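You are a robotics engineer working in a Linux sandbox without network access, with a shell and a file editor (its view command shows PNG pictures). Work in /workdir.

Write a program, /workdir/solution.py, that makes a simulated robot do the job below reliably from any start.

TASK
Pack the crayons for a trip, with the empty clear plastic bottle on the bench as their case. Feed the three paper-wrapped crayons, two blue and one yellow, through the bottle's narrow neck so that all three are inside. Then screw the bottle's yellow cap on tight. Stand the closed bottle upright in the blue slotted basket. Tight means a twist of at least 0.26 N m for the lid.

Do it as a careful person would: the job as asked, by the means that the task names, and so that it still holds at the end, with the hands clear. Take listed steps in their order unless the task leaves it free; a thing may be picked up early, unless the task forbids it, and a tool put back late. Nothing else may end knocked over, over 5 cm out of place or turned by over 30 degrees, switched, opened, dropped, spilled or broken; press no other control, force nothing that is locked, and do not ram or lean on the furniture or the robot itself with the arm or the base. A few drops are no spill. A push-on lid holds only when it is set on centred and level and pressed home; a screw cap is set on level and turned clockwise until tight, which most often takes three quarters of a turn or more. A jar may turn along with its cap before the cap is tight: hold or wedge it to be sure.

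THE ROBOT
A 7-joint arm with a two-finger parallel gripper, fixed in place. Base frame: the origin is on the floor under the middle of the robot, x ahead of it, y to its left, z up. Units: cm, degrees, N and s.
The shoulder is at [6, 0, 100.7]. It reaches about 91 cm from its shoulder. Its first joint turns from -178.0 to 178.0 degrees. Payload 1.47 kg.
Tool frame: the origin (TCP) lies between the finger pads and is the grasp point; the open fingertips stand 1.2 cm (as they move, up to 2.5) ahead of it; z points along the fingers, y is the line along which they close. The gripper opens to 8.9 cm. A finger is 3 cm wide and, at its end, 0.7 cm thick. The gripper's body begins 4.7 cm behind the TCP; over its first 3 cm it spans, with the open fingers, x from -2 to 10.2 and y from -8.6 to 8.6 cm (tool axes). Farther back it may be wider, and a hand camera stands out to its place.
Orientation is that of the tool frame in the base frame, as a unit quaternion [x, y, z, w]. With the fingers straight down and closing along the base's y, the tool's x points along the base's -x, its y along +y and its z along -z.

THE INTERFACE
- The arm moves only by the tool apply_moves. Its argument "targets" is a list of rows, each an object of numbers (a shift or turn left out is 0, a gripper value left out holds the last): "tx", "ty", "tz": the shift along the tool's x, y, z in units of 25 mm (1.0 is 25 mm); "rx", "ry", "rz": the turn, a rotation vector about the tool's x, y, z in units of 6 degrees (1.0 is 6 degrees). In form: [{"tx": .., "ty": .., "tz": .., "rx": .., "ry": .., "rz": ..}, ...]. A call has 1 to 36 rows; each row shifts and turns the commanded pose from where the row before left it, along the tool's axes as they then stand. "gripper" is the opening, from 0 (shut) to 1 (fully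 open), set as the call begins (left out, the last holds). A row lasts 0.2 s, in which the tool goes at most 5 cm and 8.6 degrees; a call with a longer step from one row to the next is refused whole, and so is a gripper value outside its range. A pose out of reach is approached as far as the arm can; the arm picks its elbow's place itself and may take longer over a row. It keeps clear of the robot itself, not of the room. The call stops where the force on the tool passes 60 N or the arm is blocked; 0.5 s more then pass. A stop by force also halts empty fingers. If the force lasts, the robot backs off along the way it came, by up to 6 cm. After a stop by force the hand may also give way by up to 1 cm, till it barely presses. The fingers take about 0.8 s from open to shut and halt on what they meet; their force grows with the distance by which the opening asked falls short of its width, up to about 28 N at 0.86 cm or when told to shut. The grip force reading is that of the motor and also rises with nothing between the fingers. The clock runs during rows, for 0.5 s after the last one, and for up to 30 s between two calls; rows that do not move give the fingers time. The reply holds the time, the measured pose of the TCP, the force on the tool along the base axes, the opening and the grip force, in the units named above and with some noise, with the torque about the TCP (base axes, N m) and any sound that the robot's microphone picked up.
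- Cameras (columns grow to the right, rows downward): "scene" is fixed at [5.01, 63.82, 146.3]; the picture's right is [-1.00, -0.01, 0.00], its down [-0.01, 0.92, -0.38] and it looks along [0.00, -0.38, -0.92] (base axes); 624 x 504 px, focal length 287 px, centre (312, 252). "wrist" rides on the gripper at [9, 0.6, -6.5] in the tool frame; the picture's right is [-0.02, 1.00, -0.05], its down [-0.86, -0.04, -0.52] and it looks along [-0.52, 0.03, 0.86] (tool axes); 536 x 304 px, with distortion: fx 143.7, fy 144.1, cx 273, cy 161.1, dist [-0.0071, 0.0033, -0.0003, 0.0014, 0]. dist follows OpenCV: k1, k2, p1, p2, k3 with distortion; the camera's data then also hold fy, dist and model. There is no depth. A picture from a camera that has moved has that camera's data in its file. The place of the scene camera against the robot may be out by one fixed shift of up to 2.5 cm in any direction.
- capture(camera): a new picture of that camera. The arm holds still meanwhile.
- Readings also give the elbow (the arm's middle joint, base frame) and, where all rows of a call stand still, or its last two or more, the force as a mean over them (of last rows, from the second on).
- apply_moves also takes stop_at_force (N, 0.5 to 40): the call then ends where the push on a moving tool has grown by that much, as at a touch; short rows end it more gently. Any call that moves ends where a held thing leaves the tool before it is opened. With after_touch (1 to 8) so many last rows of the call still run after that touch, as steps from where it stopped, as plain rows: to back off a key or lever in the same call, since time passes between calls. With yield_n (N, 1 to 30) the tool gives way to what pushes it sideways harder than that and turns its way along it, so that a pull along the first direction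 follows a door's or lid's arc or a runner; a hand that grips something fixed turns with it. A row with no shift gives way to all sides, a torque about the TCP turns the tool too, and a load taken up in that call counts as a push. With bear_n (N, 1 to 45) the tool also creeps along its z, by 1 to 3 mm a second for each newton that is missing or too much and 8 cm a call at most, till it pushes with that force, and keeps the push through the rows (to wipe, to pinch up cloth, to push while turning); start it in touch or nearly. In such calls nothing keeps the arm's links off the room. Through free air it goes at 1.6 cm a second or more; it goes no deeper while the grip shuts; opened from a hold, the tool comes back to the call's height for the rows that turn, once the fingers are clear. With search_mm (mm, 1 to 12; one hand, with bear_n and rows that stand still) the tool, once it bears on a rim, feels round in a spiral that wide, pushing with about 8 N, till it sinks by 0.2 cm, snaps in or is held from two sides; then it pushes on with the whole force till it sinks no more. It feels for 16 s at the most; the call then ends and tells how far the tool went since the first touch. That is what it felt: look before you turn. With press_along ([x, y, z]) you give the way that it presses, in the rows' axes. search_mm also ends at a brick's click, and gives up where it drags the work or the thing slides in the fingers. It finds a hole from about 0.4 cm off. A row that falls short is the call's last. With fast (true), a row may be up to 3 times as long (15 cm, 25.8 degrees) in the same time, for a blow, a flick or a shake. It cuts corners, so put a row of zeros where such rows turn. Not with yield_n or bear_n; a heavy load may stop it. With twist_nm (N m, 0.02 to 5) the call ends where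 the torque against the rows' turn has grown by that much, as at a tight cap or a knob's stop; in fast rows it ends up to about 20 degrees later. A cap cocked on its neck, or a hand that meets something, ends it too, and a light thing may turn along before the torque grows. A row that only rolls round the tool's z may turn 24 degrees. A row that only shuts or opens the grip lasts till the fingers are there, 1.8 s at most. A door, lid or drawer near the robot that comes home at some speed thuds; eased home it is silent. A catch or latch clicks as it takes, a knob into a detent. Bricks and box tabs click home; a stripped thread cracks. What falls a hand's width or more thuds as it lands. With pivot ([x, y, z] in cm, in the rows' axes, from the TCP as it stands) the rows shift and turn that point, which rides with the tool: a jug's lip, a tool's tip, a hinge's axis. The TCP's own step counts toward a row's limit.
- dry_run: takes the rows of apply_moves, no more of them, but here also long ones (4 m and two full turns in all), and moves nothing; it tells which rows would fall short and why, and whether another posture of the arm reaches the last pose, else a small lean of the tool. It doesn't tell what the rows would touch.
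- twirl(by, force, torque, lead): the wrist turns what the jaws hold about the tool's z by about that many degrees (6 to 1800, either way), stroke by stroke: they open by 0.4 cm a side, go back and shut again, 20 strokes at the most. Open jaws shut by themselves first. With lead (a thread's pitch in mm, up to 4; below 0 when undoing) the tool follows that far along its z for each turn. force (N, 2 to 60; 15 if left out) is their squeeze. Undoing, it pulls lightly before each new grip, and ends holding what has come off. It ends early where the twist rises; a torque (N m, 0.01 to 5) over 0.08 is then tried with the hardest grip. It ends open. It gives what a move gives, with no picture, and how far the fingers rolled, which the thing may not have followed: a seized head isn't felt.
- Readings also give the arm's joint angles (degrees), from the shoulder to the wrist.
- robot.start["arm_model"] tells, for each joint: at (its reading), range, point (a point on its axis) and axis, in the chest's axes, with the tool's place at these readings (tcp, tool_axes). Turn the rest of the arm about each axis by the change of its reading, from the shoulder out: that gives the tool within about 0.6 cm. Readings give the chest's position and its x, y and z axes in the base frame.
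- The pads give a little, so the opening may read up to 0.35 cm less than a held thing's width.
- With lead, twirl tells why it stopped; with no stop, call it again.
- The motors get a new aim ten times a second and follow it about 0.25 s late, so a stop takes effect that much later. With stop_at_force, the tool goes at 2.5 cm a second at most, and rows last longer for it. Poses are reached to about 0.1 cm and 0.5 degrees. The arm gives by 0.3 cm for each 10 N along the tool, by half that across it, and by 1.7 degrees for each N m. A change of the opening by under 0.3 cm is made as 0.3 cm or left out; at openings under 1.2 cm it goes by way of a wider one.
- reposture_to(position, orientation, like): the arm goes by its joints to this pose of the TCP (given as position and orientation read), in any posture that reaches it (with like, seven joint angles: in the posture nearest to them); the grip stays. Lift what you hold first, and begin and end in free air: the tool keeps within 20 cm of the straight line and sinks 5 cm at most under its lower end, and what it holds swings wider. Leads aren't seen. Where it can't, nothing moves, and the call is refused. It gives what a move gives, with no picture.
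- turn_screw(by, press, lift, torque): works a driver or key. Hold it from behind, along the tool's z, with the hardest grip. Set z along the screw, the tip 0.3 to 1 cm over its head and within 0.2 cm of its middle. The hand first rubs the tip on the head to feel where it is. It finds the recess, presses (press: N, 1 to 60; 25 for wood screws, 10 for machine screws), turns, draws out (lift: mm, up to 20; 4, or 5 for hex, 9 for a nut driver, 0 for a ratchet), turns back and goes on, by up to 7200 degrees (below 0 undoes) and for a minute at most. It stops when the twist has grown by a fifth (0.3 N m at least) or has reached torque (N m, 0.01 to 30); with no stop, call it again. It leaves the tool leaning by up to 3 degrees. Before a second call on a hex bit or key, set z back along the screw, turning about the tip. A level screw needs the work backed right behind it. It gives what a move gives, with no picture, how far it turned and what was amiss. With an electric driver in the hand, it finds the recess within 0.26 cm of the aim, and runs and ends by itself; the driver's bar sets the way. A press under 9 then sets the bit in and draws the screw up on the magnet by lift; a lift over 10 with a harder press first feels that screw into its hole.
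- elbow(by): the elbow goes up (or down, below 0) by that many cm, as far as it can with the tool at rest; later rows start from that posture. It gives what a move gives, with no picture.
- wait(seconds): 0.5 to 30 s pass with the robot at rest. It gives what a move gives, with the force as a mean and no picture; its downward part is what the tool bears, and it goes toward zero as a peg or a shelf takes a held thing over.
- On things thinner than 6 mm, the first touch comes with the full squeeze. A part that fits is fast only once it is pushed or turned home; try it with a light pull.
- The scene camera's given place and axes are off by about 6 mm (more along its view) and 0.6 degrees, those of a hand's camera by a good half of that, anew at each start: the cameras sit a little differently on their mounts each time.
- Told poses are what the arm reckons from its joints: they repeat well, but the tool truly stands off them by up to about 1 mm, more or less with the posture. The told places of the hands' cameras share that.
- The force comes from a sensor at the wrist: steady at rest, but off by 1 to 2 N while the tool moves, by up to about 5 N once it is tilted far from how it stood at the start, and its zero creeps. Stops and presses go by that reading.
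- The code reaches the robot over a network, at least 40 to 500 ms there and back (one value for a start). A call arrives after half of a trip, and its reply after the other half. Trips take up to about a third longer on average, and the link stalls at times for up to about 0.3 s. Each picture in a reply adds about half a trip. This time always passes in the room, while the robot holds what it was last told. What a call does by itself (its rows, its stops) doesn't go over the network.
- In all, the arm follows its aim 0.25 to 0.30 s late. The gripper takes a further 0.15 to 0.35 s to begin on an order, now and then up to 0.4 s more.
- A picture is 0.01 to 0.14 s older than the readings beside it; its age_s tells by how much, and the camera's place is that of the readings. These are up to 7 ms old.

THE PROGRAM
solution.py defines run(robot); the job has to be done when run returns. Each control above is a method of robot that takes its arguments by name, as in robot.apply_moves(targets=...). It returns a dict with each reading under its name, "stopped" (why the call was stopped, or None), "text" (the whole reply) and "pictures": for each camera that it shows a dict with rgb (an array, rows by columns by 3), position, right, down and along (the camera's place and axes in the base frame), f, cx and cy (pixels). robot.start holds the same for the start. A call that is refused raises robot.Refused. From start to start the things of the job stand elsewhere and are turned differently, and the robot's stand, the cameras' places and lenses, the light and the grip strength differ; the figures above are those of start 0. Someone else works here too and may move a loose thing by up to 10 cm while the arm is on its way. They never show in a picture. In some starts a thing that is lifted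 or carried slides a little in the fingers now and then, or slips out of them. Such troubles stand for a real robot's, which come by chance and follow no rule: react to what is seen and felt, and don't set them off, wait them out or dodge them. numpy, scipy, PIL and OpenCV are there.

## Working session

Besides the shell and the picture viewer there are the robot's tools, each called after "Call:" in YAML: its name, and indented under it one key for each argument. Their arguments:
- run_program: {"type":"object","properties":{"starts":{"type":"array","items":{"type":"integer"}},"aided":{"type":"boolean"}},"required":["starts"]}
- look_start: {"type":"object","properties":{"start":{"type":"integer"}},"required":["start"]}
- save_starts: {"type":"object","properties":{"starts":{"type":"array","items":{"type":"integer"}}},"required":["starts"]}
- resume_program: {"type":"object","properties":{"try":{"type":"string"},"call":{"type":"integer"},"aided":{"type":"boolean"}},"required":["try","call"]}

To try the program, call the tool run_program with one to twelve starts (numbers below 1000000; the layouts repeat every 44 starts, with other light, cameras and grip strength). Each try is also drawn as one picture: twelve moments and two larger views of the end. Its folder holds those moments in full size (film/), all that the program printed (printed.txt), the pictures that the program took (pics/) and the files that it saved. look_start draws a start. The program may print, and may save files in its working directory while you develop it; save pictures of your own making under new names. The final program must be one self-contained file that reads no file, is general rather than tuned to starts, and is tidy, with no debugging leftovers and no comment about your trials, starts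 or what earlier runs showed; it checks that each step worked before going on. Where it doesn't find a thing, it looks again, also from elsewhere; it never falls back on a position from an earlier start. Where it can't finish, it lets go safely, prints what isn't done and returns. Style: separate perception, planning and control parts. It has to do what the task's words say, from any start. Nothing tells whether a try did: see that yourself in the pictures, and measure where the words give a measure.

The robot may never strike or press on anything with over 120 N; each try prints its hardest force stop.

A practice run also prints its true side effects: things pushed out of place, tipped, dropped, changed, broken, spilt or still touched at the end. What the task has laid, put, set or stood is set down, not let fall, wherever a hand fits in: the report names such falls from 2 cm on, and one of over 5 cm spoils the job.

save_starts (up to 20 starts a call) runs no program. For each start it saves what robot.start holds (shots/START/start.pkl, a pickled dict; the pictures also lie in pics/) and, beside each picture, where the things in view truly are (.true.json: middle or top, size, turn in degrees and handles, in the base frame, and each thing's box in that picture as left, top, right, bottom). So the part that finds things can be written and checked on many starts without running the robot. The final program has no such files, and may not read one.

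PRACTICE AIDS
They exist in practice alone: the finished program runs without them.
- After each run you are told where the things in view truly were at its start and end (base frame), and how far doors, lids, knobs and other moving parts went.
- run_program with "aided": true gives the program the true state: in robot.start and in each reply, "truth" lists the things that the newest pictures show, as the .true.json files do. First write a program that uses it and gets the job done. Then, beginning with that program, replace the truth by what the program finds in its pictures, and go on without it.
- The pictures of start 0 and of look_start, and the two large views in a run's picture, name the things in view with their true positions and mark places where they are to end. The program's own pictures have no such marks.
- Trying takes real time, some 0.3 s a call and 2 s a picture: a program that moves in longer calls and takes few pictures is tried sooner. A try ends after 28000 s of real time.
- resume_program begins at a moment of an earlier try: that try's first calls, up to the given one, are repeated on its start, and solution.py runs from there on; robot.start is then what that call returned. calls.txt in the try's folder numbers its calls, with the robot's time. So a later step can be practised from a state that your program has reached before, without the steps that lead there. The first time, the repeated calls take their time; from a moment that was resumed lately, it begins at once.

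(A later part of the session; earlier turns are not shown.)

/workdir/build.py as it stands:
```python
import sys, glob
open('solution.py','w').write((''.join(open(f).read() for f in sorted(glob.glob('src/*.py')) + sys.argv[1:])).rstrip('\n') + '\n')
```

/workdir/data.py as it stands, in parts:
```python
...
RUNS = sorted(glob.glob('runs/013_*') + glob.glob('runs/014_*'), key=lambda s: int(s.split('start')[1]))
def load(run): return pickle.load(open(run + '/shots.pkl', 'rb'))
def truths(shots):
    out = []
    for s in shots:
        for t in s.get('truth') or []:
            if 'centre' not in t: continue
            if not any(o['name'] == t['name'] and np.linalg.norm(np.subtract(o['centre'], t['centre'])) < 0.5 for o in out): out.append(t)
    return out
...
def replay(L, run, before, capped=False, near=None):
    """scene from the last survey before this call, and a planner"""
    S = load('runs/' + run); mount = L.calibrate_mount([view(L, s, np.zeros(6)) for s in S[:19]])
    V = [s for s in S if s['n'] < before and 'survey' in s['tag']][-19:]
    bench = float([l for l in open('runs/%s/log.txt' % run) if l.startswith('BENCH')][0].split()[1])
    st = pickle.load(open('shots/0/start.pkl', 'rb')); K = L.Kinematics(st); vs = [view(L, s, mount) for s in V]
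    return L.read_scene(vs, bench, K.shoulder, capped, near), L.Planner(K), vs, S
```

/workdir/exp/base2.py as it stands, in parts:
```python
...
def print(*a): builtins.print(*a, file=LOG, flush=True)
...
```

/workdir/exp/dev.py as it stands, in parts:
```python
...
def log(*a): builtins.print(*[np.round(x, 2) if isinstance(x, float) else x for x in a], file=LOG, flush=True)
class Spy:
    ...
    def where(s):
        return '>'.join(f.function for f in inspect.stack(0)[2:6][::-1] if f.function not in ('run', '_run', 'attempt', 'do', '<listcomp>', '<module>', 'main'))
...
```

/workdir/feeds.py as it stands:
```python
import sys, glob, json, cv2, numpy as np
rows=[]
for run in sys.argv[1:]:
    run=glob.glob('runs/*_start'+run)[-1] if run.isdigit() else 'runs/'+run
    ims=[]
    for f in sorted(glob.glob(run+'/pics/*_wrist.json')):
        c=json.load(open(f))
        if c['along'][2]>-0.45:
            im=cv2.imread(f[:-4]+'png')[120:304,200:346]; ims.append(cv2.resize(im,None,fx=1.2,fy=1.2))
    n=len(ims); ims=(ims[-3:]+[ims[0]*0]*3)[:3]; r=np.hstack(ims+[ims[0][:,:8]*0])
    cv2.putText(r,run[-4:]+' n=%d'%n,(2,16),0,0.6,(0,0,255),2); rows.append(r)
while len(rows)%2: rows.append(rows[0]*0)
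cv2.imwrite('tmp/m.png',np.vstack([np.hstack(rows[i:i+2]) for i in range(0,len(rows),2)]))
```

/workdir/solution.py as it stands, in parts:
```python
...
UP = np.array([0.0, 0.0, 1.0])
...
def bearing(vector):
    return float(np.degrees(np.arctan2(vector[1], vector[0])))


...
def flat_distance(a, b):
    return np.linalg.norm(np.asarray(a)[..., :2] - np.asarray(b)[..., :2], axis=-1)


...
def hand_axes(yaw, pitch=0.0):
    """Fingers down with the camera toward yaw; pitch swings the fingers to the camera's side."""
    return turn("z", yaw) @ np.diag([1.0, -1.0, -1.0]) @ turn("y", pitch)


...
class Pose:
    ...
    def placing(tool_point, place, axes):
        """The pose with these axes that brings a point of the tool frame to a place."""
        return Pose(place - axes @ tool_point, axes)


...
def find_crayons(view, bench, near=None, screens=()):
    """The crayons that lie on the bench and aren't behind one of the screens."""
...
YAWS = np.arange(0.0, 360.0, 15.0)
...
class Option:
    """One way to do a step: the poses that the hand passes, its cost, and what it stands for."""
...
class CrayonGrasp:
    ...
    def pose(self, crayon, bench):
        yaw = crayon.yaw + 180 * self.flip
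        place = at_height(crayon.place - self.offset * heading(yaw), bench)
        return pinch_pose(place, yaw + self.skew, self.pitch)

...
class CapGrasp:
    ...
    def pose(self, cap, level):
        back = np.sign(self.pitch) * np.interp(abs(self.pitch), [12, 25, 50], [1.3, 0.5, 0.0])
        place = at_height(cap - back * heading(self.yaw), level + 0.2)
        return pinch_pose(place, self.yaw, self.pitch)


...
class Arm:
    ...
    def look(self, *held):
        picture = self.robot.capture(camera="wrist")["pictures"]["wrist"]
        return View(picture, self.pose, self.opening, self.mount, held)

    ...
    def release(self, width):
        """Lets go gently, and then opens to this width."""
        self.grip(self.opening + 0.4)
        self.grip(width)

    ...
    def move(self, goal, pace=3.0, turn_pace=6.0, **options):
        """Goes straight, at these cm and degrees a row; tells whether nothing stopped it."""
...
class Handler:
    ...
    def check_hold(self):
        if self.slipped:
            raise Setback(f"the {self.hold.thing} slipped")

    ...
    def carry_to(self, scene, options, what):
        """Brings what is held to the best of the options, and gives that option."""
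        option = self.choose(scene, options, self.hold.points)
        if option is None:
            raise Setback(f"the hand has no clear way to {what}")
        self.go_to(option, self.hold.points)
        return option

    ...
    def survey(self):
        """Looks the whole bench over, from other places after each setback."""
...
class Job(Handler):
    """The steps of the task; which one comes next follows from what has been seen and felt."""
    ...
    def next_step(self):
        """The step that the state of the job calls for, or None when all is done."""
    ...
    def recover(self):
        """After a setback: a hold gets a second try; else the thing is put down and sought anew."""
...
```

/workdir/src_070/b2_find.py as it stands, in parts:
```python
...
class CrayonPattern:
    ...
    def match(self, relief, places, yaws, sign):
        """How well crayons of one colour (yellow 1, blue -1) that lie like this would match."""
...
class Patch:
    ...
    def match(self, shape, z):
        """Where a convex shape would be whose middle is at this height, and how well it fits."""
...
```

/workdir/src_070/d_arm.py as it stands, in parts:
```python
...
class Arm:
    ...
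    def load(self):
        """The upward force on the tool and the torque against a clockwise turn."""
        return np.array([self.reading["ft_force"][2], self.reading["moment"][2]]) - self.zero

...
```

View /workdir/tmp/m.png

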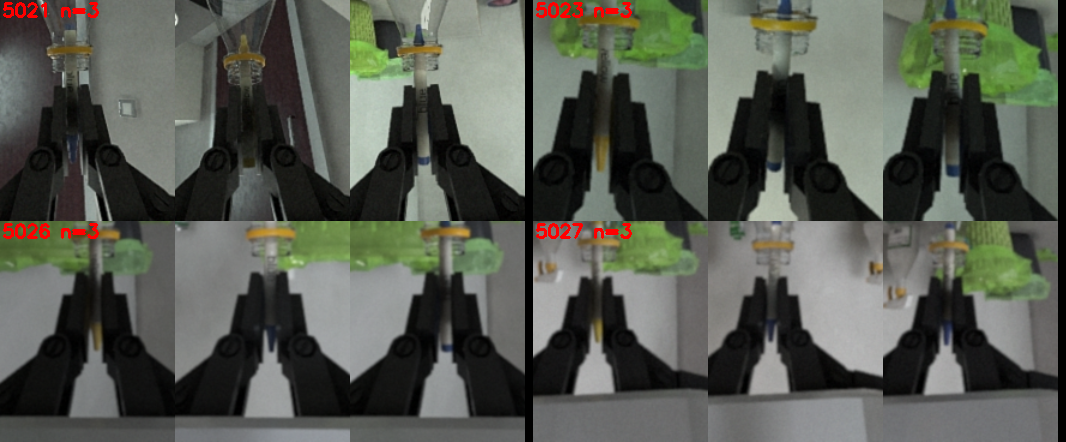

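Call:
run_program:
  starts: [5028,5029,5030,5031,5032,5033,5034,5035,5036,5037,5038,5039]

```text
start 5028: the program ran to its end; ended at 479 s after 300 calls; force stops 0; side effects: none; picture: runs/071_start5028/film.png
truly, at the start (base frame, cm): bottle top [30.4, 42.9, 76.0], turned 111.0 degrees; crayon middle [39.3, 42.0, 76.0], turned -53.0 degrees; water bottle middle [30.4, 42.9, 86.2], turned 111.0 degrees; blue waste basket top [53.7, 34.5, 76.0], turned 44.0 degrees; waste basket middle [53.7, 34.5, 86.1], turned 44.0 degrees; lid middle [38.1, 30.1, 76.2], turned 81.0 degrees
truly, at the end (base frame, cm): crayon middle [53.9, 34.8, 80.2], turned 88.0 degrees; bottle top [53.8, 34.7, 76.4], turned 29.0 degrees; crayon middle [54.7, 34.6, 80.5], turned -92.0 degrees; water bottle middle [53.8, 34.7, 86.6], turned 29.0 degrees; blue waste basket top [53.7, 34.5, 76.0], turned 44.0 degrees; lid middle [53.8, 34.7, 97.0], turned -135.0 degrees; waste basket middle [53.7, 34.5, 86.1], turned 44.0 degrees
Trying again: a crayon isn't where it was.
Done; the cap took a twist of at least 0.46 N m.

start 5029: the program ran to its end; ended at 484 s after 257 calls; force stops 0; side effects: none; picture: runs/071_start5029/film.png
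truly, at the start (base frame, cm): crayon middle [15.6, 38.8, 77.4], turned 111.0 degrees; bottle top [28.3, 35.0, 77.4], turned -129.0 degrees; crayon middle [7.4, 49.3, 77.4], turned -4.0 degrees; crayon middle [29.7, 56.4, 77.4], turned 25.0 degrees; water bottle middle [28.3, 35.0, 87.6], turned -129.0 degrees; green basket's bag middle [25.6, 79.5, 90.9]; green basket's bag drawstring middle [25.8, 80.3, 91.1]; waste basket middle [25.8, 79.4, 87.5], turned 41.0 degrees; orange peel middle [25.7, 79.4, 85.0], turned 112.0 degrees
truly, at the end (base frame, cm): crayon middle [55.8, 30.3, 82.1], turned 11.0 degrees; bottle top [55.2, 30.0, 77.8], turned 165.0 degrees; crayon middle [54.9, 28.6, 82.3], turned -109.0 degrees; crayon middle [54.8, 30.5, 81.7], turned -151.0 degrees; water bottle middle [55.2, 30.0, 88.0], turned 165.0 degrees; blue waste basket top [55.1, 30.0, 77.4], turned 34.0 degrees; lid middle [55.2, 30.0, 98.4], turned -117.0 degrees; waste basket middle [55.1, 30.0, 87.5], turned 34.0 degrees
truly, parts that move: spray bottle trigger turns from 0 (shut) to 20 (open) degrees: -0 at the start, -0 to -0 on the way, -0 at the end
Done; the cap took a twist of at least 0.46 N m.

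start 5030: the program ran to its end; ended at 510 s after 305 calls; force stops 0; side effects: none; picture: runs/071_start5030/film.png
truly, at the start (base frame, cm): crayon middle [21.2, 39.1, 75.6], turned 89.0 degrees; crayon middle [0.3, 54.6, 75.6], turned 3.0 degrees; crayon middle [8.2, 59.1, 75.6], turned -53.0 degrees; water bottle middle [17.5, 46.9, 85.8], turned -60.0 degrees; blue waste basket top [54.8, 30.7, 75.5], turned 45.0 degrees
truly, at the end (base frame, cm): crayon middle [55.2, 30.7, 79.8], turned -103.0 degrees; crayon middle [54.8, 31.8, 80.4], turned 116.0 degrees; crayon middle [54.0, 31.6, 80.4], turned -44.0 degrees; water bottle middle [55.0, 30.9, 86.2], turned 51.0 degrees; lid middle [55.0, 30.9, 96.6], turned 2.0 degrees; waste basket middle [54.8, 30.7, 85.7], turned 45.0 degrees
truly, parts that move: spray bottle trigger turns from 0 (shut) to 20 (open) degrees: -0 at the start, -0 to -0 on the way, -0 at the end
Trying again: a crayon isn't where it was.
Done; the cap took a twist of at least 0.38 N m.

start 5031: the program ran to its end; ended at 508 s after 259 calls; force stops 0; side effects: none; picture: runs/071_start5031/film.png
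truly, at the start (base frame, cm): crayon middle [26.5, 37.8, 76.2], turned -73.0 degrees; bottle top [30.8, 49.4, 76.2], turned -2.0 degrees; crayon middle [13.7, 57.7, 76.2], turned -72.0 degrees; crayon middle [5.0, 61.2, 76.2], turned -4.0 degrees; water bottle middle [30.8, 49.4, 86.5], turned -2.0 degrees; blue waste basket top [54.7, 29.8, 76.2], turned 53.0 degrees
truly, at the end (base frame, cm): crayon middle [54.8, 30.6, 81.0], turned 127.0 degrees; bottle top [54.9, 29.8, 76.6], turned -112.0 degrees; crayon middle [55.4, 32.1, 81.2], turned 43.0 degrees; water bottle middle [54.9, 29.8, 86.9], turned -112.0 degrees; blue waste basket top [54.7, 29.8, 76.2], turned 53.0 degrees; lid middle [54.9, 29.8, 97.2], turned 153.0 degrees; waste basket middle [54.7, 29.8, 86.3], turned 53.0 degrees
Done; the cap took a twist of at least 0.46 N m.

start 5032: the program ran to its end; ended at 469 s after 253 calls; force stops 0; side effects: none; picture: runs/071_start5032/film.png
truly, at the start (base frame, cm): crayon middle [38.1, 57.0, 77.2], turned 61.0 degrees; bottle top [43.5, 2.7, 77.2], turned -94.0 degrees; crayon middle [42.2, 42.2, 77.2], turned 28.0 degrees; crayon middle [38.9, 29.5, 77.2], turned -98.0 degrees; water bottle middle [43.5, 2.7, 87.4], turned -94.0 degrees; blue waste basket top [62.7, -8.0, 77.1], turned 18.0 degrees
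truly, at the end (base frame, cm): water bottle middle [62.9, -8.2, 87.8], turned -158.0 degrees; lid middle [62.9, -8.2, 98.2], turned -56.0 degrees; waste basket middle [62.7, -8.0, 87.3], turned 18.0 degrees
Done; the cap took a twist of at least 0.46 N m.

start 5033: the program ran to its end; ended at 613 s after 340 calls; force stops 0; side effects: none; picture: runs/071_start5033/film.png
truly, at the start (base frame, cm): crayon middle [16.1, 45.9, 76.0], turned 88.0 degrees; crayon middle [8.6, 78.8, 76.0], turned -168.0 degrees; crayon middle [31.2, 52.3, 76.0], turned -75.0 degrees; water bottle middle [26.7, 41.2, 86.3], turned 78.0 degrees
truly, at the end (base frame, cm): crayon middle [58.8, 38.2, 81.0], turned -125.0 degrees; crayon middle [58.2, 39.1, 81.0], turned 135.0 degrees; crayon middle [60.7, 38.5, 80.3], turned -158.0 degrees; water bottle middle [60.7, 38.6, 86.7], turned 18.0 degrees; lid middle [60.7, 38.6, 97.0], turned 126.0 degrees; waste basket middle [60.3, 38.5, 86.1], turned 132.0 degrees; paper ball middle [46.8, 46.9, 77.8], turned -52.0 degrees; orange peel middle [53.0, 58.3, 76.3], turned 83.0 degrees; orange peel middle [80.7, 33.5, 76.2], turned 135.0 degrees; paper cup middle [62.8, 65.3, 80.9], turned 29.0 degrees; kitchen roll middle [90.9, 43.7, 86.5], turned 54.0 degrees; lid middle [85.6, 58.4, 87.2], turned 70.0 degrees; paper ball middle [76.5, 56.9, 78.0], turned 12.0 degrees; juice box middle [85.6, 58.4, 81.5], turned 70.0 degrees; drink can middle [79.2, 65.6, 81.2], turned 39.0 degrees; bin bag roll middle [43.7, 65.8, 77.5], turned -49.0 degrees
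Trying again: the arm was stopped on its way.
Trying again: a crayon isn't where it was.
Done; the cap took a twist of at least 0.46 N m.

start 5034: the program ran to its end; ended at 484 s after 239 calls; force stops 0; side effects: none; picture: runs/071_start5034/film.png
truly, at the start (base frame, cm): crayon middle [48.0, 32.7, 76.0], turned 136.0 degrees; bottle top [34.2, 25.8, 76.0], turned 16.0 degrees; crayon middle [39.5, 13.9, 76.0], turned 173.0 degrees; crayon middle [43.6, 53.7, 76.0], turned -144.0 degrees; water bottle middle [34.2, 25.8, 86.3], turned 16.0 degrees; lid middle [54.0, 9.7, 76.3], turned -26.0 degrees; green basket's bag middle [68.0, 49.8, 89.5]
truly, at the end (base frame, cm): bottle top [61.3, -5.6, 76.4], turned -71.0 degrees; crayon middle [61.2, -5.8, 80.4], turned -70.0 degrees; water bottle middle [61.3, -5.6, 86.7], turned -71.0 degrees; blue waste basket top [61.2, -5.3, 76.0], turned 2.0 degrees; lid middle [61.3, -5.6, 97.0], turned -69.0 degrees; waste basket middle [61.2, -5.3, 86.1], turned 2.0 degrees
truly, parts that move: spray bottle trigger turns from 0 (shut) to 20 (open) degrees: -0 at the start, -0 to -0 on the way, -0 at the end
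Done; the cap took a twist of at least 0.46 N m.

start 5035: the program ran to its end; ended at 510 s after 287 calls; force stops 0; side effects: none; picture: runs/071_start5035/film.png
truly, at the start (base frame, cm): crayon middle [31.4, 25.9, 76.1], turned 17.0 degrees; bottle top [36.1, 41.6, 76.1], turned 151.0 degrees; crayon middle [13.5, 61.7, 76.1], turned 52.0 degrees; crayon middle [26.0, 33.3, 76.1], turned 2.0 degrees; water bottle middle [36.1, 41.6, 86.3], turned 151.0 degrees; waste basket middle [55.9, 31.6, 86.2], turned 46.0 degrees; lid middle [42.6, 26.0, 76.3], turned 63.0 degrees
truly, at the end (base frame, cm): bottle top [56.0, 31.7, 76.5], turned 79.0 degrees; crayon middle [56.1, 31.3, 80.3], turned -153.0 degrees; water bottle middle [56.0, 31.7, 86.7], turned 79.0 degrees; lid middle [56.0, 31.7, 97.1], turned -166.0 degrees; waste basket middle [55.9, 31.6, 86.2], turned 46.0 degrees; paper ball middle [51.8, 45.8, 77.9], turned -75.0 degrees
Done; the cap took a twist of at least 0.38 N m.

start 5036: the program ran to its end; ended at 574 s after 283 calls; force stops 0; side effects: none; picture: runs/071_start5036/film.png
truly, at the start (base frame, cm): crayon middle [9.4, 47.0, 75.5], turned -66.0 degrees; bottle top [19.1, 54.9, 75.5], turned -135.0 degrees; crayon middle [9.8, 56.6, 75.5], turned -72.0 degrees; crayon middle [2.4, 45.8, 75.5], turned 163.0 degrees; water bottle middle [19.1, 54.9, 85.7], turned -135.0 degrees; blue waste basket top [48.1, 37.7, 75.5], turned 38.0 degrees
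truly, at the end (base frame, cm): crayon middle [47.8, 37.4, 80.0], turned -50.0 degrees; bottle top [48.3, 37.9, 75.9], turned 4.0 degrees; crayon middle [48.8, 37.2, 80.0], turned 29.0 degrees; crayon middle [48.4, 38.1, 79.7], turned 0.0 degrees; water bottle middle [48.3, 37.9, 86.1], turned 4.0 degrees; blue waste basket top [48.1, 37.7, 75.5], turned 38.0 degrees; lid middle [48.3, 37.9, 96.5], turned 101.0 degrees; waste basket middle [48.1, 37.7, 85.6], turned 38.0 degrees
truly, parts that move: spray bottle trigger turns from 0 (shut) to 20 (open) degrees: -0 at the start, -0 to -0 on the way, -0 at the end
Done; the cap took a twist of at least 0.38 N m.

start 5037: the program ran to its end; ended at 476 s after 294 calls; force stops 0; side effects: none; picture: runs/071_start5037/film.png
truly, at the start (base frame, cm): crayon middle [2.7, 65.9, 76.1], turned -33.0 degrees; crayon middle [9.0, 48.9, 76.1], turned -98.0 degrees; crayon middle [20.0, 43.4, 76.1], turned 149.0 degrees; water bottle middle [33.3, 22.4, 86.4], turned -102.0 degrees; blue waste basket top [53.4, 32.7, 76.1], turned 56.0 degrees; waste basket middle [53.4, 32.7, 86.3], turned 56.0 degrees
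truly, at the end (base frame, cm): crayon middle [53.8, 33.2, 80.6], turned 9.0 degrees; bottle top [53.7, 32.7, 76.5], turned 74.0 degrees; crayon middle [52.0, 32.6, 80.9], turned -92.0 degrees; crayon middle [54.1, 32.4, 80.6], turned -116.0 degrees; water bottle middle [53.7, 32.7, 86.8], turned 74.0 degrees; blue waste basket top [53.4, 32.6, 76.1], turned 56.0 degrees; lid middle [53.7, 32.7, 97.1], turned 161.0 degrees; waste basket middle [53.4, 32.6, 86.3], turned 56.0 degrees
Trying again: the fingers missed the crayon.
Done; the cap took a twist of at least 0.38 N m.

start 5038: the program ran to its end; ended at 516 s after 289 calls; force stops 0; side effects: none; picture: runs/071_start5038/film.png
truly, at the start (base frame, cm): crayon middle [24.3, 60.6, 76.6], turned 81.0 degrees; bottle top [15.5, 65.5, 76.6], turned 151.0 degrees; crayon middle [7.4, 54.8, 76.6], turned -47.0 degrees; crayon middle [5.7, 51.0, 76.6], turned -37.0 degrees; water bottle middle [15.5, 65.5, 86.8], turned 151.0 degrees
truly, at the end (base frame, cm): crayon middle [56.2, 43.2, 80.8], turned -98.0 degrees; crayon middle [55.3, 43.8, 81.4], turned -8.0 degrees; crayon middle [57.0, 43.4, 81.0], turned 82.0 degrees; water bottle middle [56.5, 43.3, 87.2], turned -134.0 degrees; lid middle [56.5, 43.3, 97.6], turned 139.0 degrees; waste basket middle [56.3, 43.1, 86.7], turned 46.0 degrees; paper ball middle [71.1, 37.0, 78.2], turned 39.0 degrees; paper ball middle [41.9, 55.1, 78.4], turned -17.0 degrees; orange peel middle [71.7, 45.8, 76.7], turned 148.0 degrees; orange peel middle [51.7, 69.4, 76.8], turned 99.0 degrees; kitchen roll middle [84.2, 62.8, 86.8], turned 53.0 degrees; paper ball middle [71.4, 68.5, 78.7], turned 63.0 degrees; paper cup middle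 [63.8, 75.6, 82.2], turned 27.0 degrees
Done; the cap took a twist of at least 0.32 N m.

start 5039: the program ran to its end; ended at 491 s after 267 calls; force stops 0; side effects: none; picture: runs/071_start5039/film.png
truly, at the start (base frame, cm): crayon middle [21.1, 40.7, 76.7], turned -44.0 degrees; bottle top [33.2, 47.5, 76.7], turned -81.0 degrees; crayon middle [6.0, 45.8, 76.7], turned 30.0 degrees; crayon middle [24.3, 43.3, 76.7], turned 148.0 degrees; water bottle middle [33.2, 47.5, 87.0], turned -81.0 degrees; blue waste basket top [52.8, 40.0, 76.7], turned 59.0 degrees; lid middle [33.6, 39.2, 77.0], turned 91.0 degrees; waste basket middle [52.8, 40.0, 86.8], turned 59.0 degrees
truly, at the end (base frame, cm): crayon middle [52.6, 40.9, 81.1], turned -163.0 degrees; crayon middle [53.4, 40.4, 81.2], turned -57.0 degrees; water bottle middle [52.9, 40.2, 87.4], turned 50.0 degrees; blue waste basket top [52.8, 40.0, 76.7], turned 59.0 degrees; lid middle [52.9, 40.2, 97.7], turned 89.0 degrees; waste basket middle [52.8, 40.0, 86.8], turned 59.0 degrees; paper ball middle [44.6, 53.3, 78.4], turned -70.0 degrees; paper ball middle [64.3, 27.6, 78.2], turned 60.0 degrees
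Done; the cap took a twist of at least 0.32 N m.
```

```bash
cd /workdir && python3 feeds.py 5028 5031 5032 5034 5035 5039
awk '{printf "%s:%s ", $1, substr($4,1,3)}' runs/071_start5033/calls.txt | cut -c1-900; ls runs/071_start5033/pics/*.png | sed 's/.*\///; s/_wrist.png//' | tr '\n' ' '
```

```text
1:app 2:rep 3:cap 4:rep 5:cap 6:rep 7:cap 8:rep 9:cap 10:rep 11:cap 12:rep 13:cap 14:rep 15:cap 16:rep 17:cap 18:rep 19:cap 20:rep 21:cap 22:rep 23:cap 24:rep 25:cap 26:rep 27:cap 28:rep 29:cap 30:rep 31:cap 32:rep 33:cap 34:rep 35:cap 36:rep 37:cap 38:rep 39:cap 40:app 41:rep 42:app 43:cap 44:app 45:app 46:app 47:app 48:app 49:rep 50:rep 51:rep 52:app 53:app 54:app 55:app 56:rep 57:cap 58:rep 59:cap 60:rep 61:cap 62:rep 63:cap 64:rep 65:cap 66:rep 67:cap 68:rep 69:cap 70:rep 71:cap 72:rep 73:cap 74:rep 75:cap 76:rep 77:cap 78:rep 79:cap 80:rep 81:cap 82:rep 83:cap 84:rep 85:cap 86:rep 87:cap 88:rep 89:cap 90:rep 91:cap 92:rep 93:cap 94:app 95:rep 96:rep 97:rep 98:app 99:cap 100:app 101:app 102:rep 103:cap 104:rep 105:cap 106:rep 107:cap 108:rep 109:cap 110:rep 111:cap 112:rep 113:cap 114:rep 115:cap 116:rep 117:cap 118:rep 119:cap 120:rep 121:cap 122:rep 123:cap 124:rep 125:cap 126:rep 
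000_scene.png 000 003 006 008 010 013 015 018 020 022 025 027 029 032 034 037 039 041 044 046 052 072 074 076 079 081 083 086 088 090 093 095 097 100 102 104 107 109 111 113 121 125 128 130 132 134 136 139 141 143 145 148 150 152 154 156 159 161 163 165 173 183 186 195 206 209 218 229 233 239 241 243 245 248 250 252 254 256 258 260 262 264 266 269 271 273 275 277 283 293 329 363 372 383 384 
```

View /workdir/tmp/m.png

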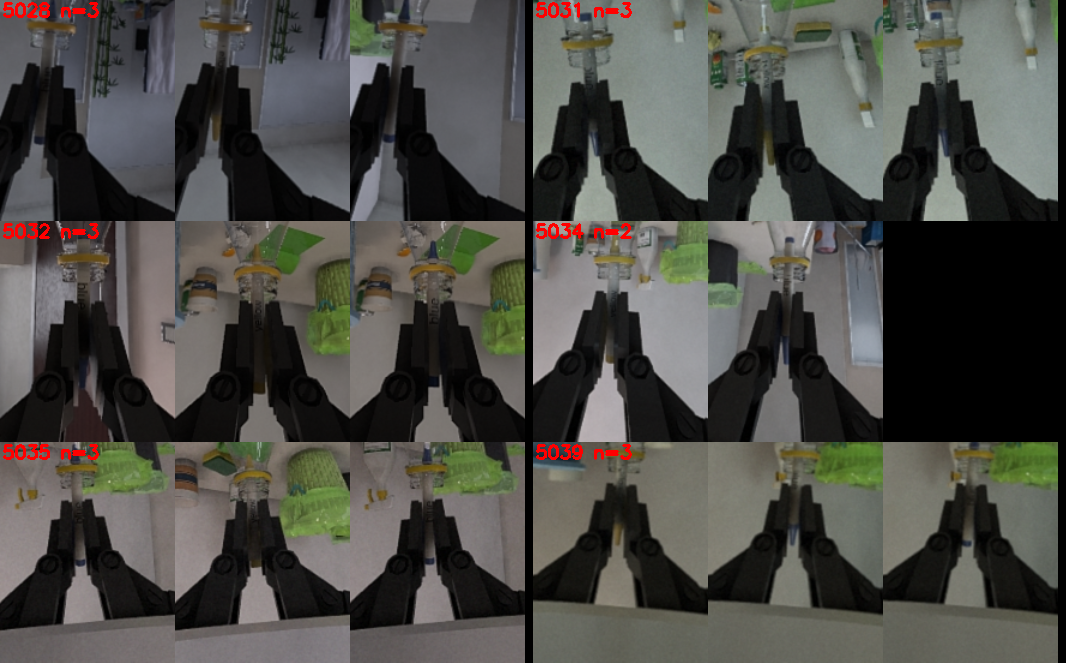

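```bash
cd /workdir && sed -i 's/>-0.45/>-0.56/' feeds.py && python3 feeds.py 5034 && python3 - <<'E'
import cv2, numpy as np
a=cv2.imread('tmp/m.png')[:, :540]
ims=[cv2.imread('runs/071_start5033/pics/%s_wrist.png'%n) for n in ('052','121','173')]
h,w=ims[0].shape[:2]
cv2.imwrite('tmp/m.png',np.vstack([np.hstack([cv2.resize(a,(w,h)),ims[0]]),np.hstack(ims[1:])]))
import json
for n in ('052','121','173'): print(json.load(open('runs/071_start5033/pics/%s_wrist.json'%n))['position'])
E
```

```text
[33.26, 44.68, 90.19]
[17.01, 44.6, 92.61]
[18.51, 39.71, 92.64]
```

View /workdir/tmp/m.png

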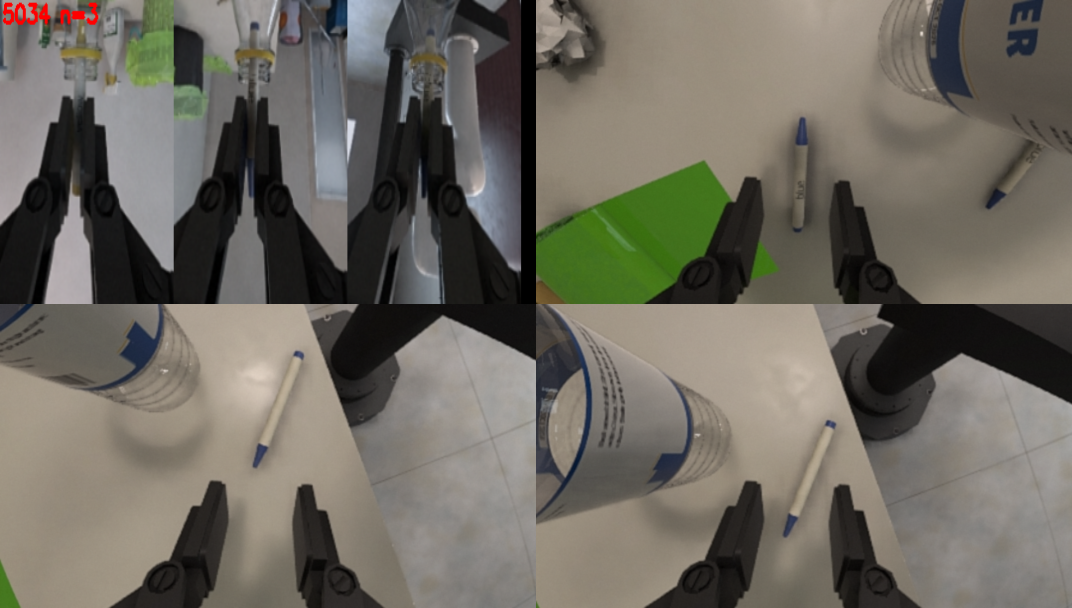

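Call:
run_program:
  starts: [5040,5041,5042,5043,5044,5045,5046,5047,5048,5049]

```text
start 5040: the program ran to its end; ended at 602 s after 311 calls; force stops 0; side effects: none; picture: runs/072_start5040/film.png
truly, at the start (base frame, cm): crayon middle [54.2, 20.8, 77.3], turned -111.0 degrees; bottle top [43.1, 5.6, 77.3], turned -123.0 degrees; crayon middle [40.7, 55.8, 77.3], turned 9.0 degrees; crayon middle [44.4, 40.6, 77.3], turned -114.0 degrees; water bottle middle [43.1, 5.6, 87.6], turned -123.0 degrees
truly, at the end (base frame, cm): crayon middle [66.2, -9.2, 81.6], turned -117.0 degrees; bottle top [66.7, -9.3, 77.7], turned 144.0 degrees; crayon middle [67.5, -9.6, 81.7], turned -104.0 degrees; water bottle middle [66.7, -9.3, 88.0], turned 144.0 degrees; blue waste basket top [66.5, -9.0, 77.3], turned 14.0 degrees; lid middle [66.7, -9.3, 98.3], turned -114.0 degrees; waste basket middle [66.5, -9.0, 87.4], turned 14.0 degrees; paper ball middle [76.0, -22.6, 78.9], turned 30.0 degrees
Trying again: the arm was stopped on its way.
Done; the cap took a twist of at least 0.38 N m.

start 5041: the program ran to its end; ended at 511 s after 310 calls; force stops 0; side effects: none; picture: runs/072_start5041/film.png
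truly, at the start (base frame, cm): crayon middle [46.1, 16.9, 76.1], turned -10.0 degrees; bottle top [56.6, 25.8, 76.1], turned -166.0 degrees; crayon middle [49.1, 53.6, 76.1], turned 180.0 degrees; crayon middle [49.7, 42.6, 76.1], turned 9.0 degrees; water bottle middle [56.6, 25.8, 86.3], turned -166.0 degrees
truly, at the end (base frame, cm): bottle top [66.7, -15.4, 76.5], turned -16.0 degrees; crayon middle [66.6, -15.7, 80.5], turned -168.0 degrees; crayon middle [66.3, -14.9, 80.3], turned -152.0 degrees; water bottle middle [66.7, -15.4, 86.7], turned -16.0 degrees; lid middle [66.7, -15.4, 97.1], turned 10.0 degrees; waste basket middle [66.3, -15.3, 86.2], turned -21.0 degrees; paper ball middle [65.1, -30.4, 77.5], turned -1.0 degrees; paper ball middle [75.4, -0.8, 77.7], turned -82.0 degrees
Trying again: the crayon slipped.
Done; the cap took a twist of at least 0.38 N m.

start 5042: the program ran to its end; ended at 601 s after 371 calls; force stops 0; side effects: none; picture: runs/072_start5042/film.png
truly, at the start (base frame, cm): crayon middle [15.3, 63.6, 75.5], turned 170.0 degrees; bottle top [24.7, 44.3, 75.5], turned 49.0 degrees; crayon middle [7.2, 66.6, 75.5], turned 57.0 degrees; crayon middle [33.3, 46.5, 75.5], turned -57.0 degrees; water bottle middle [24.7, 44.3, 85.7], turned 49.0 degrees; blue waste basket top [54.0, 37.1, 75.5], turned 35.0 degrees; waste basket middle [54.0, 37.1, 85.6], turned 35.0 degrees; lid middle [38.6, 33.7, 75.7], turned 27.0 degrees
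truly, at the end (base frame, cm): crayon middle [54.5, 37.8, 79.9], turned 145.0 degrees; bottle top [54.2, 37.3, 75.9], turned 158.0 degrees; crayon middle [54.1, 37.0, 79.8], turned 177.0 degrees; water bottle middle [54.2, 37.3, 86.1], turned 158.0 degrees; blue waste basket top [54.0, 37.1, 75.5], turned 35.0 degrees; lid middle [54.2, 37.3, 96.5], turned -116.0 degrees; waste basket middle [54.0, 37.1, 85.6], turned 35.0 degrees; paper ball middle [40.8, 47.0, 77.2], turned -24.0 degrees; paper ball middle [64.4, 25.3, 77.1], turned 47.0 degrees; orange peel middle [50.9, 53.2, 75.8], turned 109.0 degrees
truly, parts that move: spray bottle trigger turns from 0 (shut) to 20 (open) degrees: -0 at the start, -0 to -0 on the way, -0 at the end
Trying again: the arm was stopped on its way.
Trying again: the arm was stopped on its way.
Done; the cap took a twist of at least 0.32 N m.

start 5043: the program ran to its end; ended at 552 s after 269 calls; force stops 0; side effects: none; picture: runs/072_start5043/film.png
truly, at the start (base frame, cm): crayon middle [9.2, 64.7, 75.7], turned 70.0 degrees; bottle top [35.2, 33.9, 75.7], turned 60.0 degrees; crayon middle [28.8, 49.9, 75.7], turned 153.0 degrees; crayon middle [13.7, 68.4, 75.7], turned -62.0 degrees; water bottle middle [35.2, 33.9, 85.9], turned 60.0 degrees; lid middle [38.3, 44.8, 75.9], turned 54.0 degrees
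truly, at the end (base frame, cm): crayon middle [55.9, 41.7, 80.1], turned -91.0 degrees; bottle top [56.7, 42.0, 76.1], turned -178.0 degrees; crayon middle [55.3, 42.5, 80.6], turned 150.0 degrees; crayon middle [57.0, 42.2, 80.1], turned 110.0 degrees; water bottle middle [56.7, 42.0, 86.3], turned -178.0 degrees; blue waste basket top [56.6, 41.5, 75.7], turned 60.0 degrees; lid middle [56.7, 42.0, 96.7], turned -179.0 degrees; waste basket middle [56.6, 41.5, 85.8], turned 60.0 degrees; paper ball middle [70.7, 32.7, 77.1], turned 46.0 degrees; orange peel middle [73.9, 45.0, 75.9], turned 140.0 degrees; paper ball middle [44.8, 62.2, 77.5], turned -35.0 degrees; orange peel middle [49.8, 68.5, 75.9], turned 34.0 degrees
Done; the cap took a twist of at least 0.32 N m.

start 5044: the program ran to its end; ended at 587 s after 363 calls; force stops 0; side effects: none; picture: runs/072_start5044/film.png
truly, at the start (base frame, cm): crayon middle [20.8, 63.9, 76.0], turned -127.0 degrees; bottle top [36.8, 30.0, 76.0], turned 31.0 degrees; crayon middle [28.3, 50.3, 76.0], turned -29.0 degrees; crayon middle [6.8, 62.6, 76.0], turned -161.0 degrees; water bottle middle [36.8, 30.0, 86.3], turned 31.0 degrees; blue waste basket top [56.2, 32.7, 76.0], turned 45.0 degrees
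truly, at the end (base frame, cm): crayon middle [57.4, 32.9, 80.8], turned 26.0 degrees; crayon middle [56.5, 32.2, 80.5], turned 0.0 degrees; water bottle middle [56.4, 32.8, 86.7], turned -12.0 degrees; lid middle [56.4, 32.8, 97.0], turned -65.0 degrees; waste basket middle [56.2, 32.7, 86.2], turned 45.0 degrees; paper ball middle [52.7, 50.7, 77.8], turned -47.0 degrees
Trying again: the crayon slipped.
Trying again: the fingers missed the crayon.
Done; the cap took a twist of at least 0.46 N m.

start 5045: the program ran to its end; ended at 823 s after 671 calls; force stops 0; side effects: crayon on the floor; picture: runs/072_start5045/film.png
truly, at the start (base frame, cm): crayon middle [15.9, 69.8, 76.3], turned 74.0 degrees; bottle top [36.7, 28.0, 76.3], turned 178.0 degrees; crayon middle [7.5, 57.2, 76.3], turned 100.0 degrees; crayon middle [22.3, 41.2, 76.3], turned 117.0 degrees; water bottle middle [36.7, 28.0, 86.5], turned 178.0 degrees
truly, at the end (base frame, cm): crayon middle [35.6, 27.3, 80.7], turned 33.0 degrees; crayon middle [36.9, 26.9, 80.7], turned -99.0 degrees; water bottle middle [36.8, 27.9, 86.5], turned 178.0 degrees
Trying again: the arm was stopped on its way.
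Trying again: a crayon isn't where it was.
Trying again: the hand has no clear way to a crayon.
Trying again: a crayon isn't where it was.
Trying again: a crayon isn't where it was.
Trying again: the hand has no clear way to a crayon.
Trying again: a crayon isn't where it was.
Trying again: the hand has no clear way to a crayon.
Trying again: the hand has no clear way to a crayon.
Trying again: a crayon isn't where it was.
Trying again: a crayon isn't where it was.
Trying again: the hand has no clear way to a crayon.
Trying again: the hand has no clear way to a crayon.
Trying again: the hand has no clear way to a crayon.
Giving up: the hand has no clear way to a crayon.
Not done: crayons not in the bottle: yellow; the cap isn't on the bottle; the cap wasn't felt to take 0.26 N m; the closed bottle isn't seen to stand in the basket.

start 5046: the program ran to its end; ended at 504 s after 277 calls; force stops 0; side effects: none; picture: runs/072_start5046/film.png
truly, at the start (base frame, cm): crayon middle [34.4, 59.6, 75.6], turned -36.0 degrees; bottle top [27.4, 52.7, 75.6], turned -178.0 degrees; crayon middle [1.9, 63.2, 75.6], turned 12.0 degrees; water bottle middle [27.4, 52.7, 85.9], turned -178.0 degrees
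truly, at the end (base frame, cm): crayon middle [51.1, 46.4, 80.5], turned 155.0 degrees; bottle top [52.5, 46.9, 76.0], turned 121.0 degrees; crayon middle [51.0, 47.5, 80.6], turned 162.0 degrees; crayon middle [52.5, 46.7, 80.0], turned -151.0 degrees; water bottle middle [52.5, 46.9, 86.3], turned 121.0 degrees; blue waste basket top [52.3, 46.5, 75.6], turned 37.0 degrees; lid middle [52.5, 46.9, 96.6], turned -166.0 degrees; waste basket middle [52.3, 46.5, 85.8], turned 37.0 degrees; paper ball middle [68.8, 39.1, 77.3], turned 67.0 degrees; paper ball middle [42.2, 64.9, 77.4], turned 2.0 degrees; orange peel middle [73.3, 55.5, 75.8], turned -151.0 degrees; orange peel middle [50.8, 70.2, 75.9], turned 67.0 degrees
Done; the cap took a twist of at least 0.46 N m.

start 5047: the program ran to its end; ended at 470 s after 249 calls; force stops 0; side effects: none; picture: runs/072_start5047/film.png
truly, at the start (base frame, cm): crayon middle [32.2, 42.8, 75.8], turned 53.0 degrees; bottle top [22.9, 36.4, 75.8], turned 139.0 degrees; crayon middle [5.2, 57.6, 75.8], turned -13.0 degrees; crayon middle [14.0, 61.4, 75.8], turned -39.0 degrees; water bottle middle [22.9, 36.4, 86.0], turned 139.0 degrees
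truly, at the end (base frame, cm): crayon middle [58.7, 32.9, 80.2], turned 50.0 degrees; crayon middle [57.2, 32.5, 80.7], turned 41.0 degrees; water bottle middle [58.4, 33.0, 86.4], turned -16.0 degrees; lid middle [58.4, 33.0, 96.8], turned 95.0 degrees; waste basket middle [58.1, 32.9, 85.9], turned 54.0 degrees
Done; the cap took a twist of at least 0.46 N m.

start 5048: the program ran to its end; ended at 447 s after 264 calls; force stops 1, the hardest at 61 N; side effects: none; picture: runs/072_start5048/film.png
truly, at the start (base frame, cm): crayon middle [34.6, 50.0, 77.0], turned 128.0 degrees; bottle top [23.8, 36.4, 77.0], turned -49.0 degrees; crayon middle [11.9, 47.8, 77.0], turned 179.0 degrees; crayon middle [5.0, 57.4, 77.0], turned -66.0 degrees; water bottle middle [23.8, 36.4, 87.3], turned -49.0 degrees; blue waste basket top [56.1, 40.5, 77.0], turned 60.0 degrees; lid middle [41.7, 39.0, 77.3], turned 16.0 degrees
truly, at the end (base frame, cm): bottle top [56.3, 40.7, 77.4], turned -125.0 degrees; crayon middle [56.7, 39.9, 81.8], turned -81.0 degrees; crayon middle [56.3, 40.9, 81.3], turned 172.0 degrees; water bottle middle [56.3, 40.7, 87.7], turned -125.0 degrees; blue waste basket top [56.1, 40.5, 77.0], turned 60.0 degrees; lid middle [56.3, 40.7, 98.0], turned 155.0 degrees; waste basket middle [56.1, 40.5, 87.1], turned 60.0 degrees; paper ball middle [70.5, 33.3, 78.5], turned 51.0 degrees; paper ball middle [42.6, 54.9, 78.8], turned 9.0 degrees; orange peel middle [76.1, 40.1, 77.3], turned 153.0 degrees
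Done; the cap took a twist of at least 0.38 N m.

start 5049: the program ran to its end; ended at 517 s after 258 calls; force stops 0; side effects: none; picture: runs/072_start5049/film.png
truly, at the start (base frame, cm): crayon middle [25.3, 34.7, 77.1], turned -51.0 degrees; bottle top [45.1, 23.2, 77.1], turned -147.0 degrees; crayon middle [31.5, 38.1, 77.1], turned 112.0 degrees; crayon middle [10.6, 49.3, 77.1], turned -156.0 degrees; water bottle middle [45.1, 23.2, 87.4], turned -147.0 degrees
truly, at the end (base frame, cm): crayon middle [59.3, 29.4, 81.4], turned -62.0 degrees; crayon middle [60.1, 28.9, 81.7], turned -117.0 degrees; water bottle middle [59.3, 29.6, 87.8], turned 170.0 degrees; lid middle [59.3, 29.6, 98.1], turned 11.0 degrees; waste basket middle [59.0, 29.4, 87.2], turned 20.0 degrees; paper ball middle [48.7, 44.7, 78.8], turned -59.0 degrees
Done; the cap took a twist of at least 0.46 N m.
```

```bash
cd /workdir
awk '$1>39 && $1<100 {printf "%s:%s@%d ", $1, substr($4,1,3), $2}' runs/072_start5045/calls.txt; echo; python3 - <<'E'
import glob, json
F=sorted(glob.glob('runs/072_start5045/pics/*_wrist.json'))
for f in F[19:32]: print(f[-14:-11], json.load(open(f))['position'], end='; ')
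E
ls runs/072_start5045/film | tr '\n' ' '
```

```text
40:app@41 41:rep@44 42:rep@46 43:rep@47 44:app@59 45:cap@59 46:app@61 47:app@63 48:app@65 49:app@66 50:app@69 51:rep@70 52:rep@71 53:rep@72 54:rep@74 55:cap@74 56:app@75 57:app@80 58:cap@80 59:app@81 60:app@83 61:app@85 62:app@87 63:rep@89 64:app@101 65:cap@101 66:app@103 67:app@105 68:app@106 69:app@108 70:app@111 71:rep@112 72:rep@113 73:rep@114 74:cap@114 75:app@117 76:app@121 77:cap@121 78:app@122 79:app@123 80:app@126 81:app@127 82:rep@130 83:app@141 84:cap@141 85:app@143 86:app@145 87:app@146 88:app@148 89:app@151 90:rep@152 91:rep@154 92:app@157 93:app@159 94:rep@162 95:cap@162 96:rep@165 97:cap@165 98:rep@166 99:cap@166 
044 [71.42, -12.34, 118.15]; 053 [14.38, 67.3, 93.63]; 065 [34.45, 17.76, 113.71]; 069 [33.67, 14.98, 100.91]; 079 [23.31, 40.13, 93.33]; 090 [39.27, 19.96, 112.54]; 094 [40.47, 15.45, 96.93]; 103 [10.19, 54.67, 92.49]; 116 [-12.14, 51.16, 133.71]; 118 [11.03, 54.02, 133.73]; 120 [33.5, 46.77, 133.77]; 123 [50.68, 30.83, 133.73]; 125 [59.49, 8.98, 133.71]; 00_0s.png 01_24s.png 02_70s.png 03_102s.png 04_128s.png 05_187s.png 06_241s.png 07_348s.png 08_440s.png 09_554s.png 10_764s.png 11_823s.png 
```

```bash
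cd /workdir && cat > tmp/drops.py <<'E'
import sys,re,os; sys.path.insert(0,'.')
from data import *
for run in sorted(glob.glob('runs/0[456]*')):
    if not os.path.exists(run+'/log.txt') or not os.path.exists(run+'/shots.pkl'): continue
    L=open(run+'/log.txt').read().split('\n'); ev=[]; prev=None
    for l in L:
        m=re.match(r'\s*(\d+) ([\d.]+) (\S+) \[([^\]]*)\] F .* op ([\d.]+)',l)
        if not m: continue
        cur=(int(m[1]),float(m[2]),m[3],np.array(m[4].split(),float),float(m[5]))
        if prev and 0.5<prev[4]<1.2 and cur[4]<0.3: ev.append((prev,cur))
        prev=cur
    if not ev: continue
    S=load(run)
    for p,c in ev:
        A=[s for s in S if s['n']>c[0] and 'survey' in s['tag']][:19]; B=[s for s in S if s['n']<c[0] and 'survey' in s['tag']][-19:]
        a=[t for t in truths(A[5:]) if t['name']=='crayon' and t['tilt']<20]; b=[t for t in truths(B) if t['name']=='crayon']
        new=[t['centre'] for t in a if all(np.linalg.norm(np.subtract(t['centre'],o['centre']))>0.3 for o in b)]
        print(run[5:],c[2].split('>')[-2:],'from',p[3].round(),'stop',c[3].round(),'dt %.1f'%(c[1]-p[1]),'lands',[np.round(n[:2]).tolist() for n in new] if A else '?')
E
python3 tmp/drops.py | cut -c1-170 | tail -30
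```

```text
058_start1042 ['touch_down', 'move'] from [ 7. 57. 86.] stop [ 7. 57. 85.] dt 1.9 lands []
059_start1022 ['withdraw', 'move'] from [30. 47. 82.] stop [30. 47. 95.] dt 1.8 lands [[29.0, 48.0]]
059_start1026 ['withdraw', 'move'] from [ 7. 60. 82.] stop [  7.  55. 100.] dt 2.1 lands [[8.0, 55.0]]
059_start1042 ['withdraw', 'move'] from [ 0. 76. 82.] stop [ 0. 76. 95.] dt 1.5 lands []
060_start1027 ['withdraw', 'move'] from [27. 36. 83.] stop [ 27.  36. 101.] dt 2.1 lands [[27.0, 37.0]]
060_start1027 ['withdraw', 'move'] from [28. 35. 83.] stop [28. 34. 98.] dt 2.0 lands []
060_start1028 ['go_to', 'swing'] from [ 39.  27. 110.] stop [ 40.  19. 111.] dt 1.2 lands [[37.0, 11.0]]
060_start1034 ['withdraw', 'move'] from [ 4. 52. 83.] stop [ 4. 52. 94.] dt 1.5 lands []
060_start1034 ['withdraw', 'move'] from [12. 50. 83.] stop [11. 50. 92.] dt 1.3 lands [[13.0, 49.0]]
062_start1019 ['withdraw', 'move'] from [31. 31. 78.] stop [31. 31. 82.] dt 2.3 lands []
062_start1019 ['withdraw', 'move'] from [30. 31. 82.] stop [ 30.  31. 106.] dt 2.3 lands [[34.0, 32.0]]
063_start1041 ['go', 'swing'] from [ 14.  59. 114.] stop [ 16.  56. 109.] dt 1.5 lands ?
067_start1041 ['withdraw', 'move'] from [15. 68. 79.] stop [15. 68. 83.] dt 1.9 lands [[15.0, 70.0]]
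067_start1041 ['withdraw', 'move'] from [15. 66. 83.] stop [16. 62. 93.] dt 1.6 lands [[15.0, 67.0]]
069_start1034 ['withdraw', 'move'] from [24. 58. 83.] stop [24. 57. 92.] dt 1.3 lands [[24.0, 61.0]]
069_start1034 ['swing_to', 'swing'] from [ 24.  58. 109.] stop [ 24.  58. 109.] dt 0.8 lands [[24.0, 58.0]]
069_start1043 ['withdraw', 'move'] from [13. 63. 82.] stop [12. 60. 92.] dt 1.3 lands []
069_start1052 ['withdraw', 'move'] from [39. 22. 78.] stop [39. 22. 82.] dt 1.7 lands [[40.0, 24.0]]
```

```bash
cd /workdir && cat > exp/tilt.py <<'E'

def _run(robot):
    job = Job(robot); arm = job.arm
    job.survey(); scene = job.scene
    B = scene.bare; r = flat_distance(B, job.shoulder)
    spot = B[np.argmax(np.where((r < 62) & (r > 46) & (flat_distance(B, scene.ring) > 15), B[:, 3], 0))][:3]
    for tilt in (0, 25, 50) * 5:
        try:
            while not (job.hold and job.hold.final): job.next_step()()
            hold = job.hold; tail, lead = hold.body; up = np.degrees(np.arcsin((lead - tail)[2] / 9.2))
            opts = [Option([Pose.placing(hold.foot, spot + 32 * UP, hand_axes(y, up - tilt))]) for y in YAWS]
            job.carry_to(job.scene, opts, 'x'); job.check_hold()
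            arm.look(); before = [t['centre'] for t in SPY.truth if t['name'] == 'crayon']
            yaw = bearing(arm.pose.axes[:, 0]); arm.release(5.0); col = hold.colour; job.hold = None
            arm.move(Pose(arm.aim.position, hand_axes(yaw, 20))); robot.wait(seconds=2); arm.look()
            new = [t for t in SPY.truth if t['name'] == 'crayon' and all(np.linalg.norm(np.subtract(t['centre'], b)) > 0.3 for b in before + [c.place for c in job.scene.crayons] ) and all(flat_distance(t['centre'], c.place) > 1 for c in job.scene.crayons)]
            log('DROP', tilt, [round(float(flat_distance(t['centre'], spot)), 1) for t in new])
            if not new or new[0]['centre'][2] < 70: job.must_look = True; job.unpacked.remove(col)
            else: job.scene.crayons += [replace(s, score=1.0) for s in find_crayons(arm.look(), scene.bench, np.array(new[0]['centre'])) if flat_distance(s.place, new[0]['centre']) < 2][:1]
            if not job.unpacked: break
        except Setback as e:
            job.recover()
E
python3 build.py exp/dev.py exp/hooks.py exp/tilt.py
```

```text
(no output)
```

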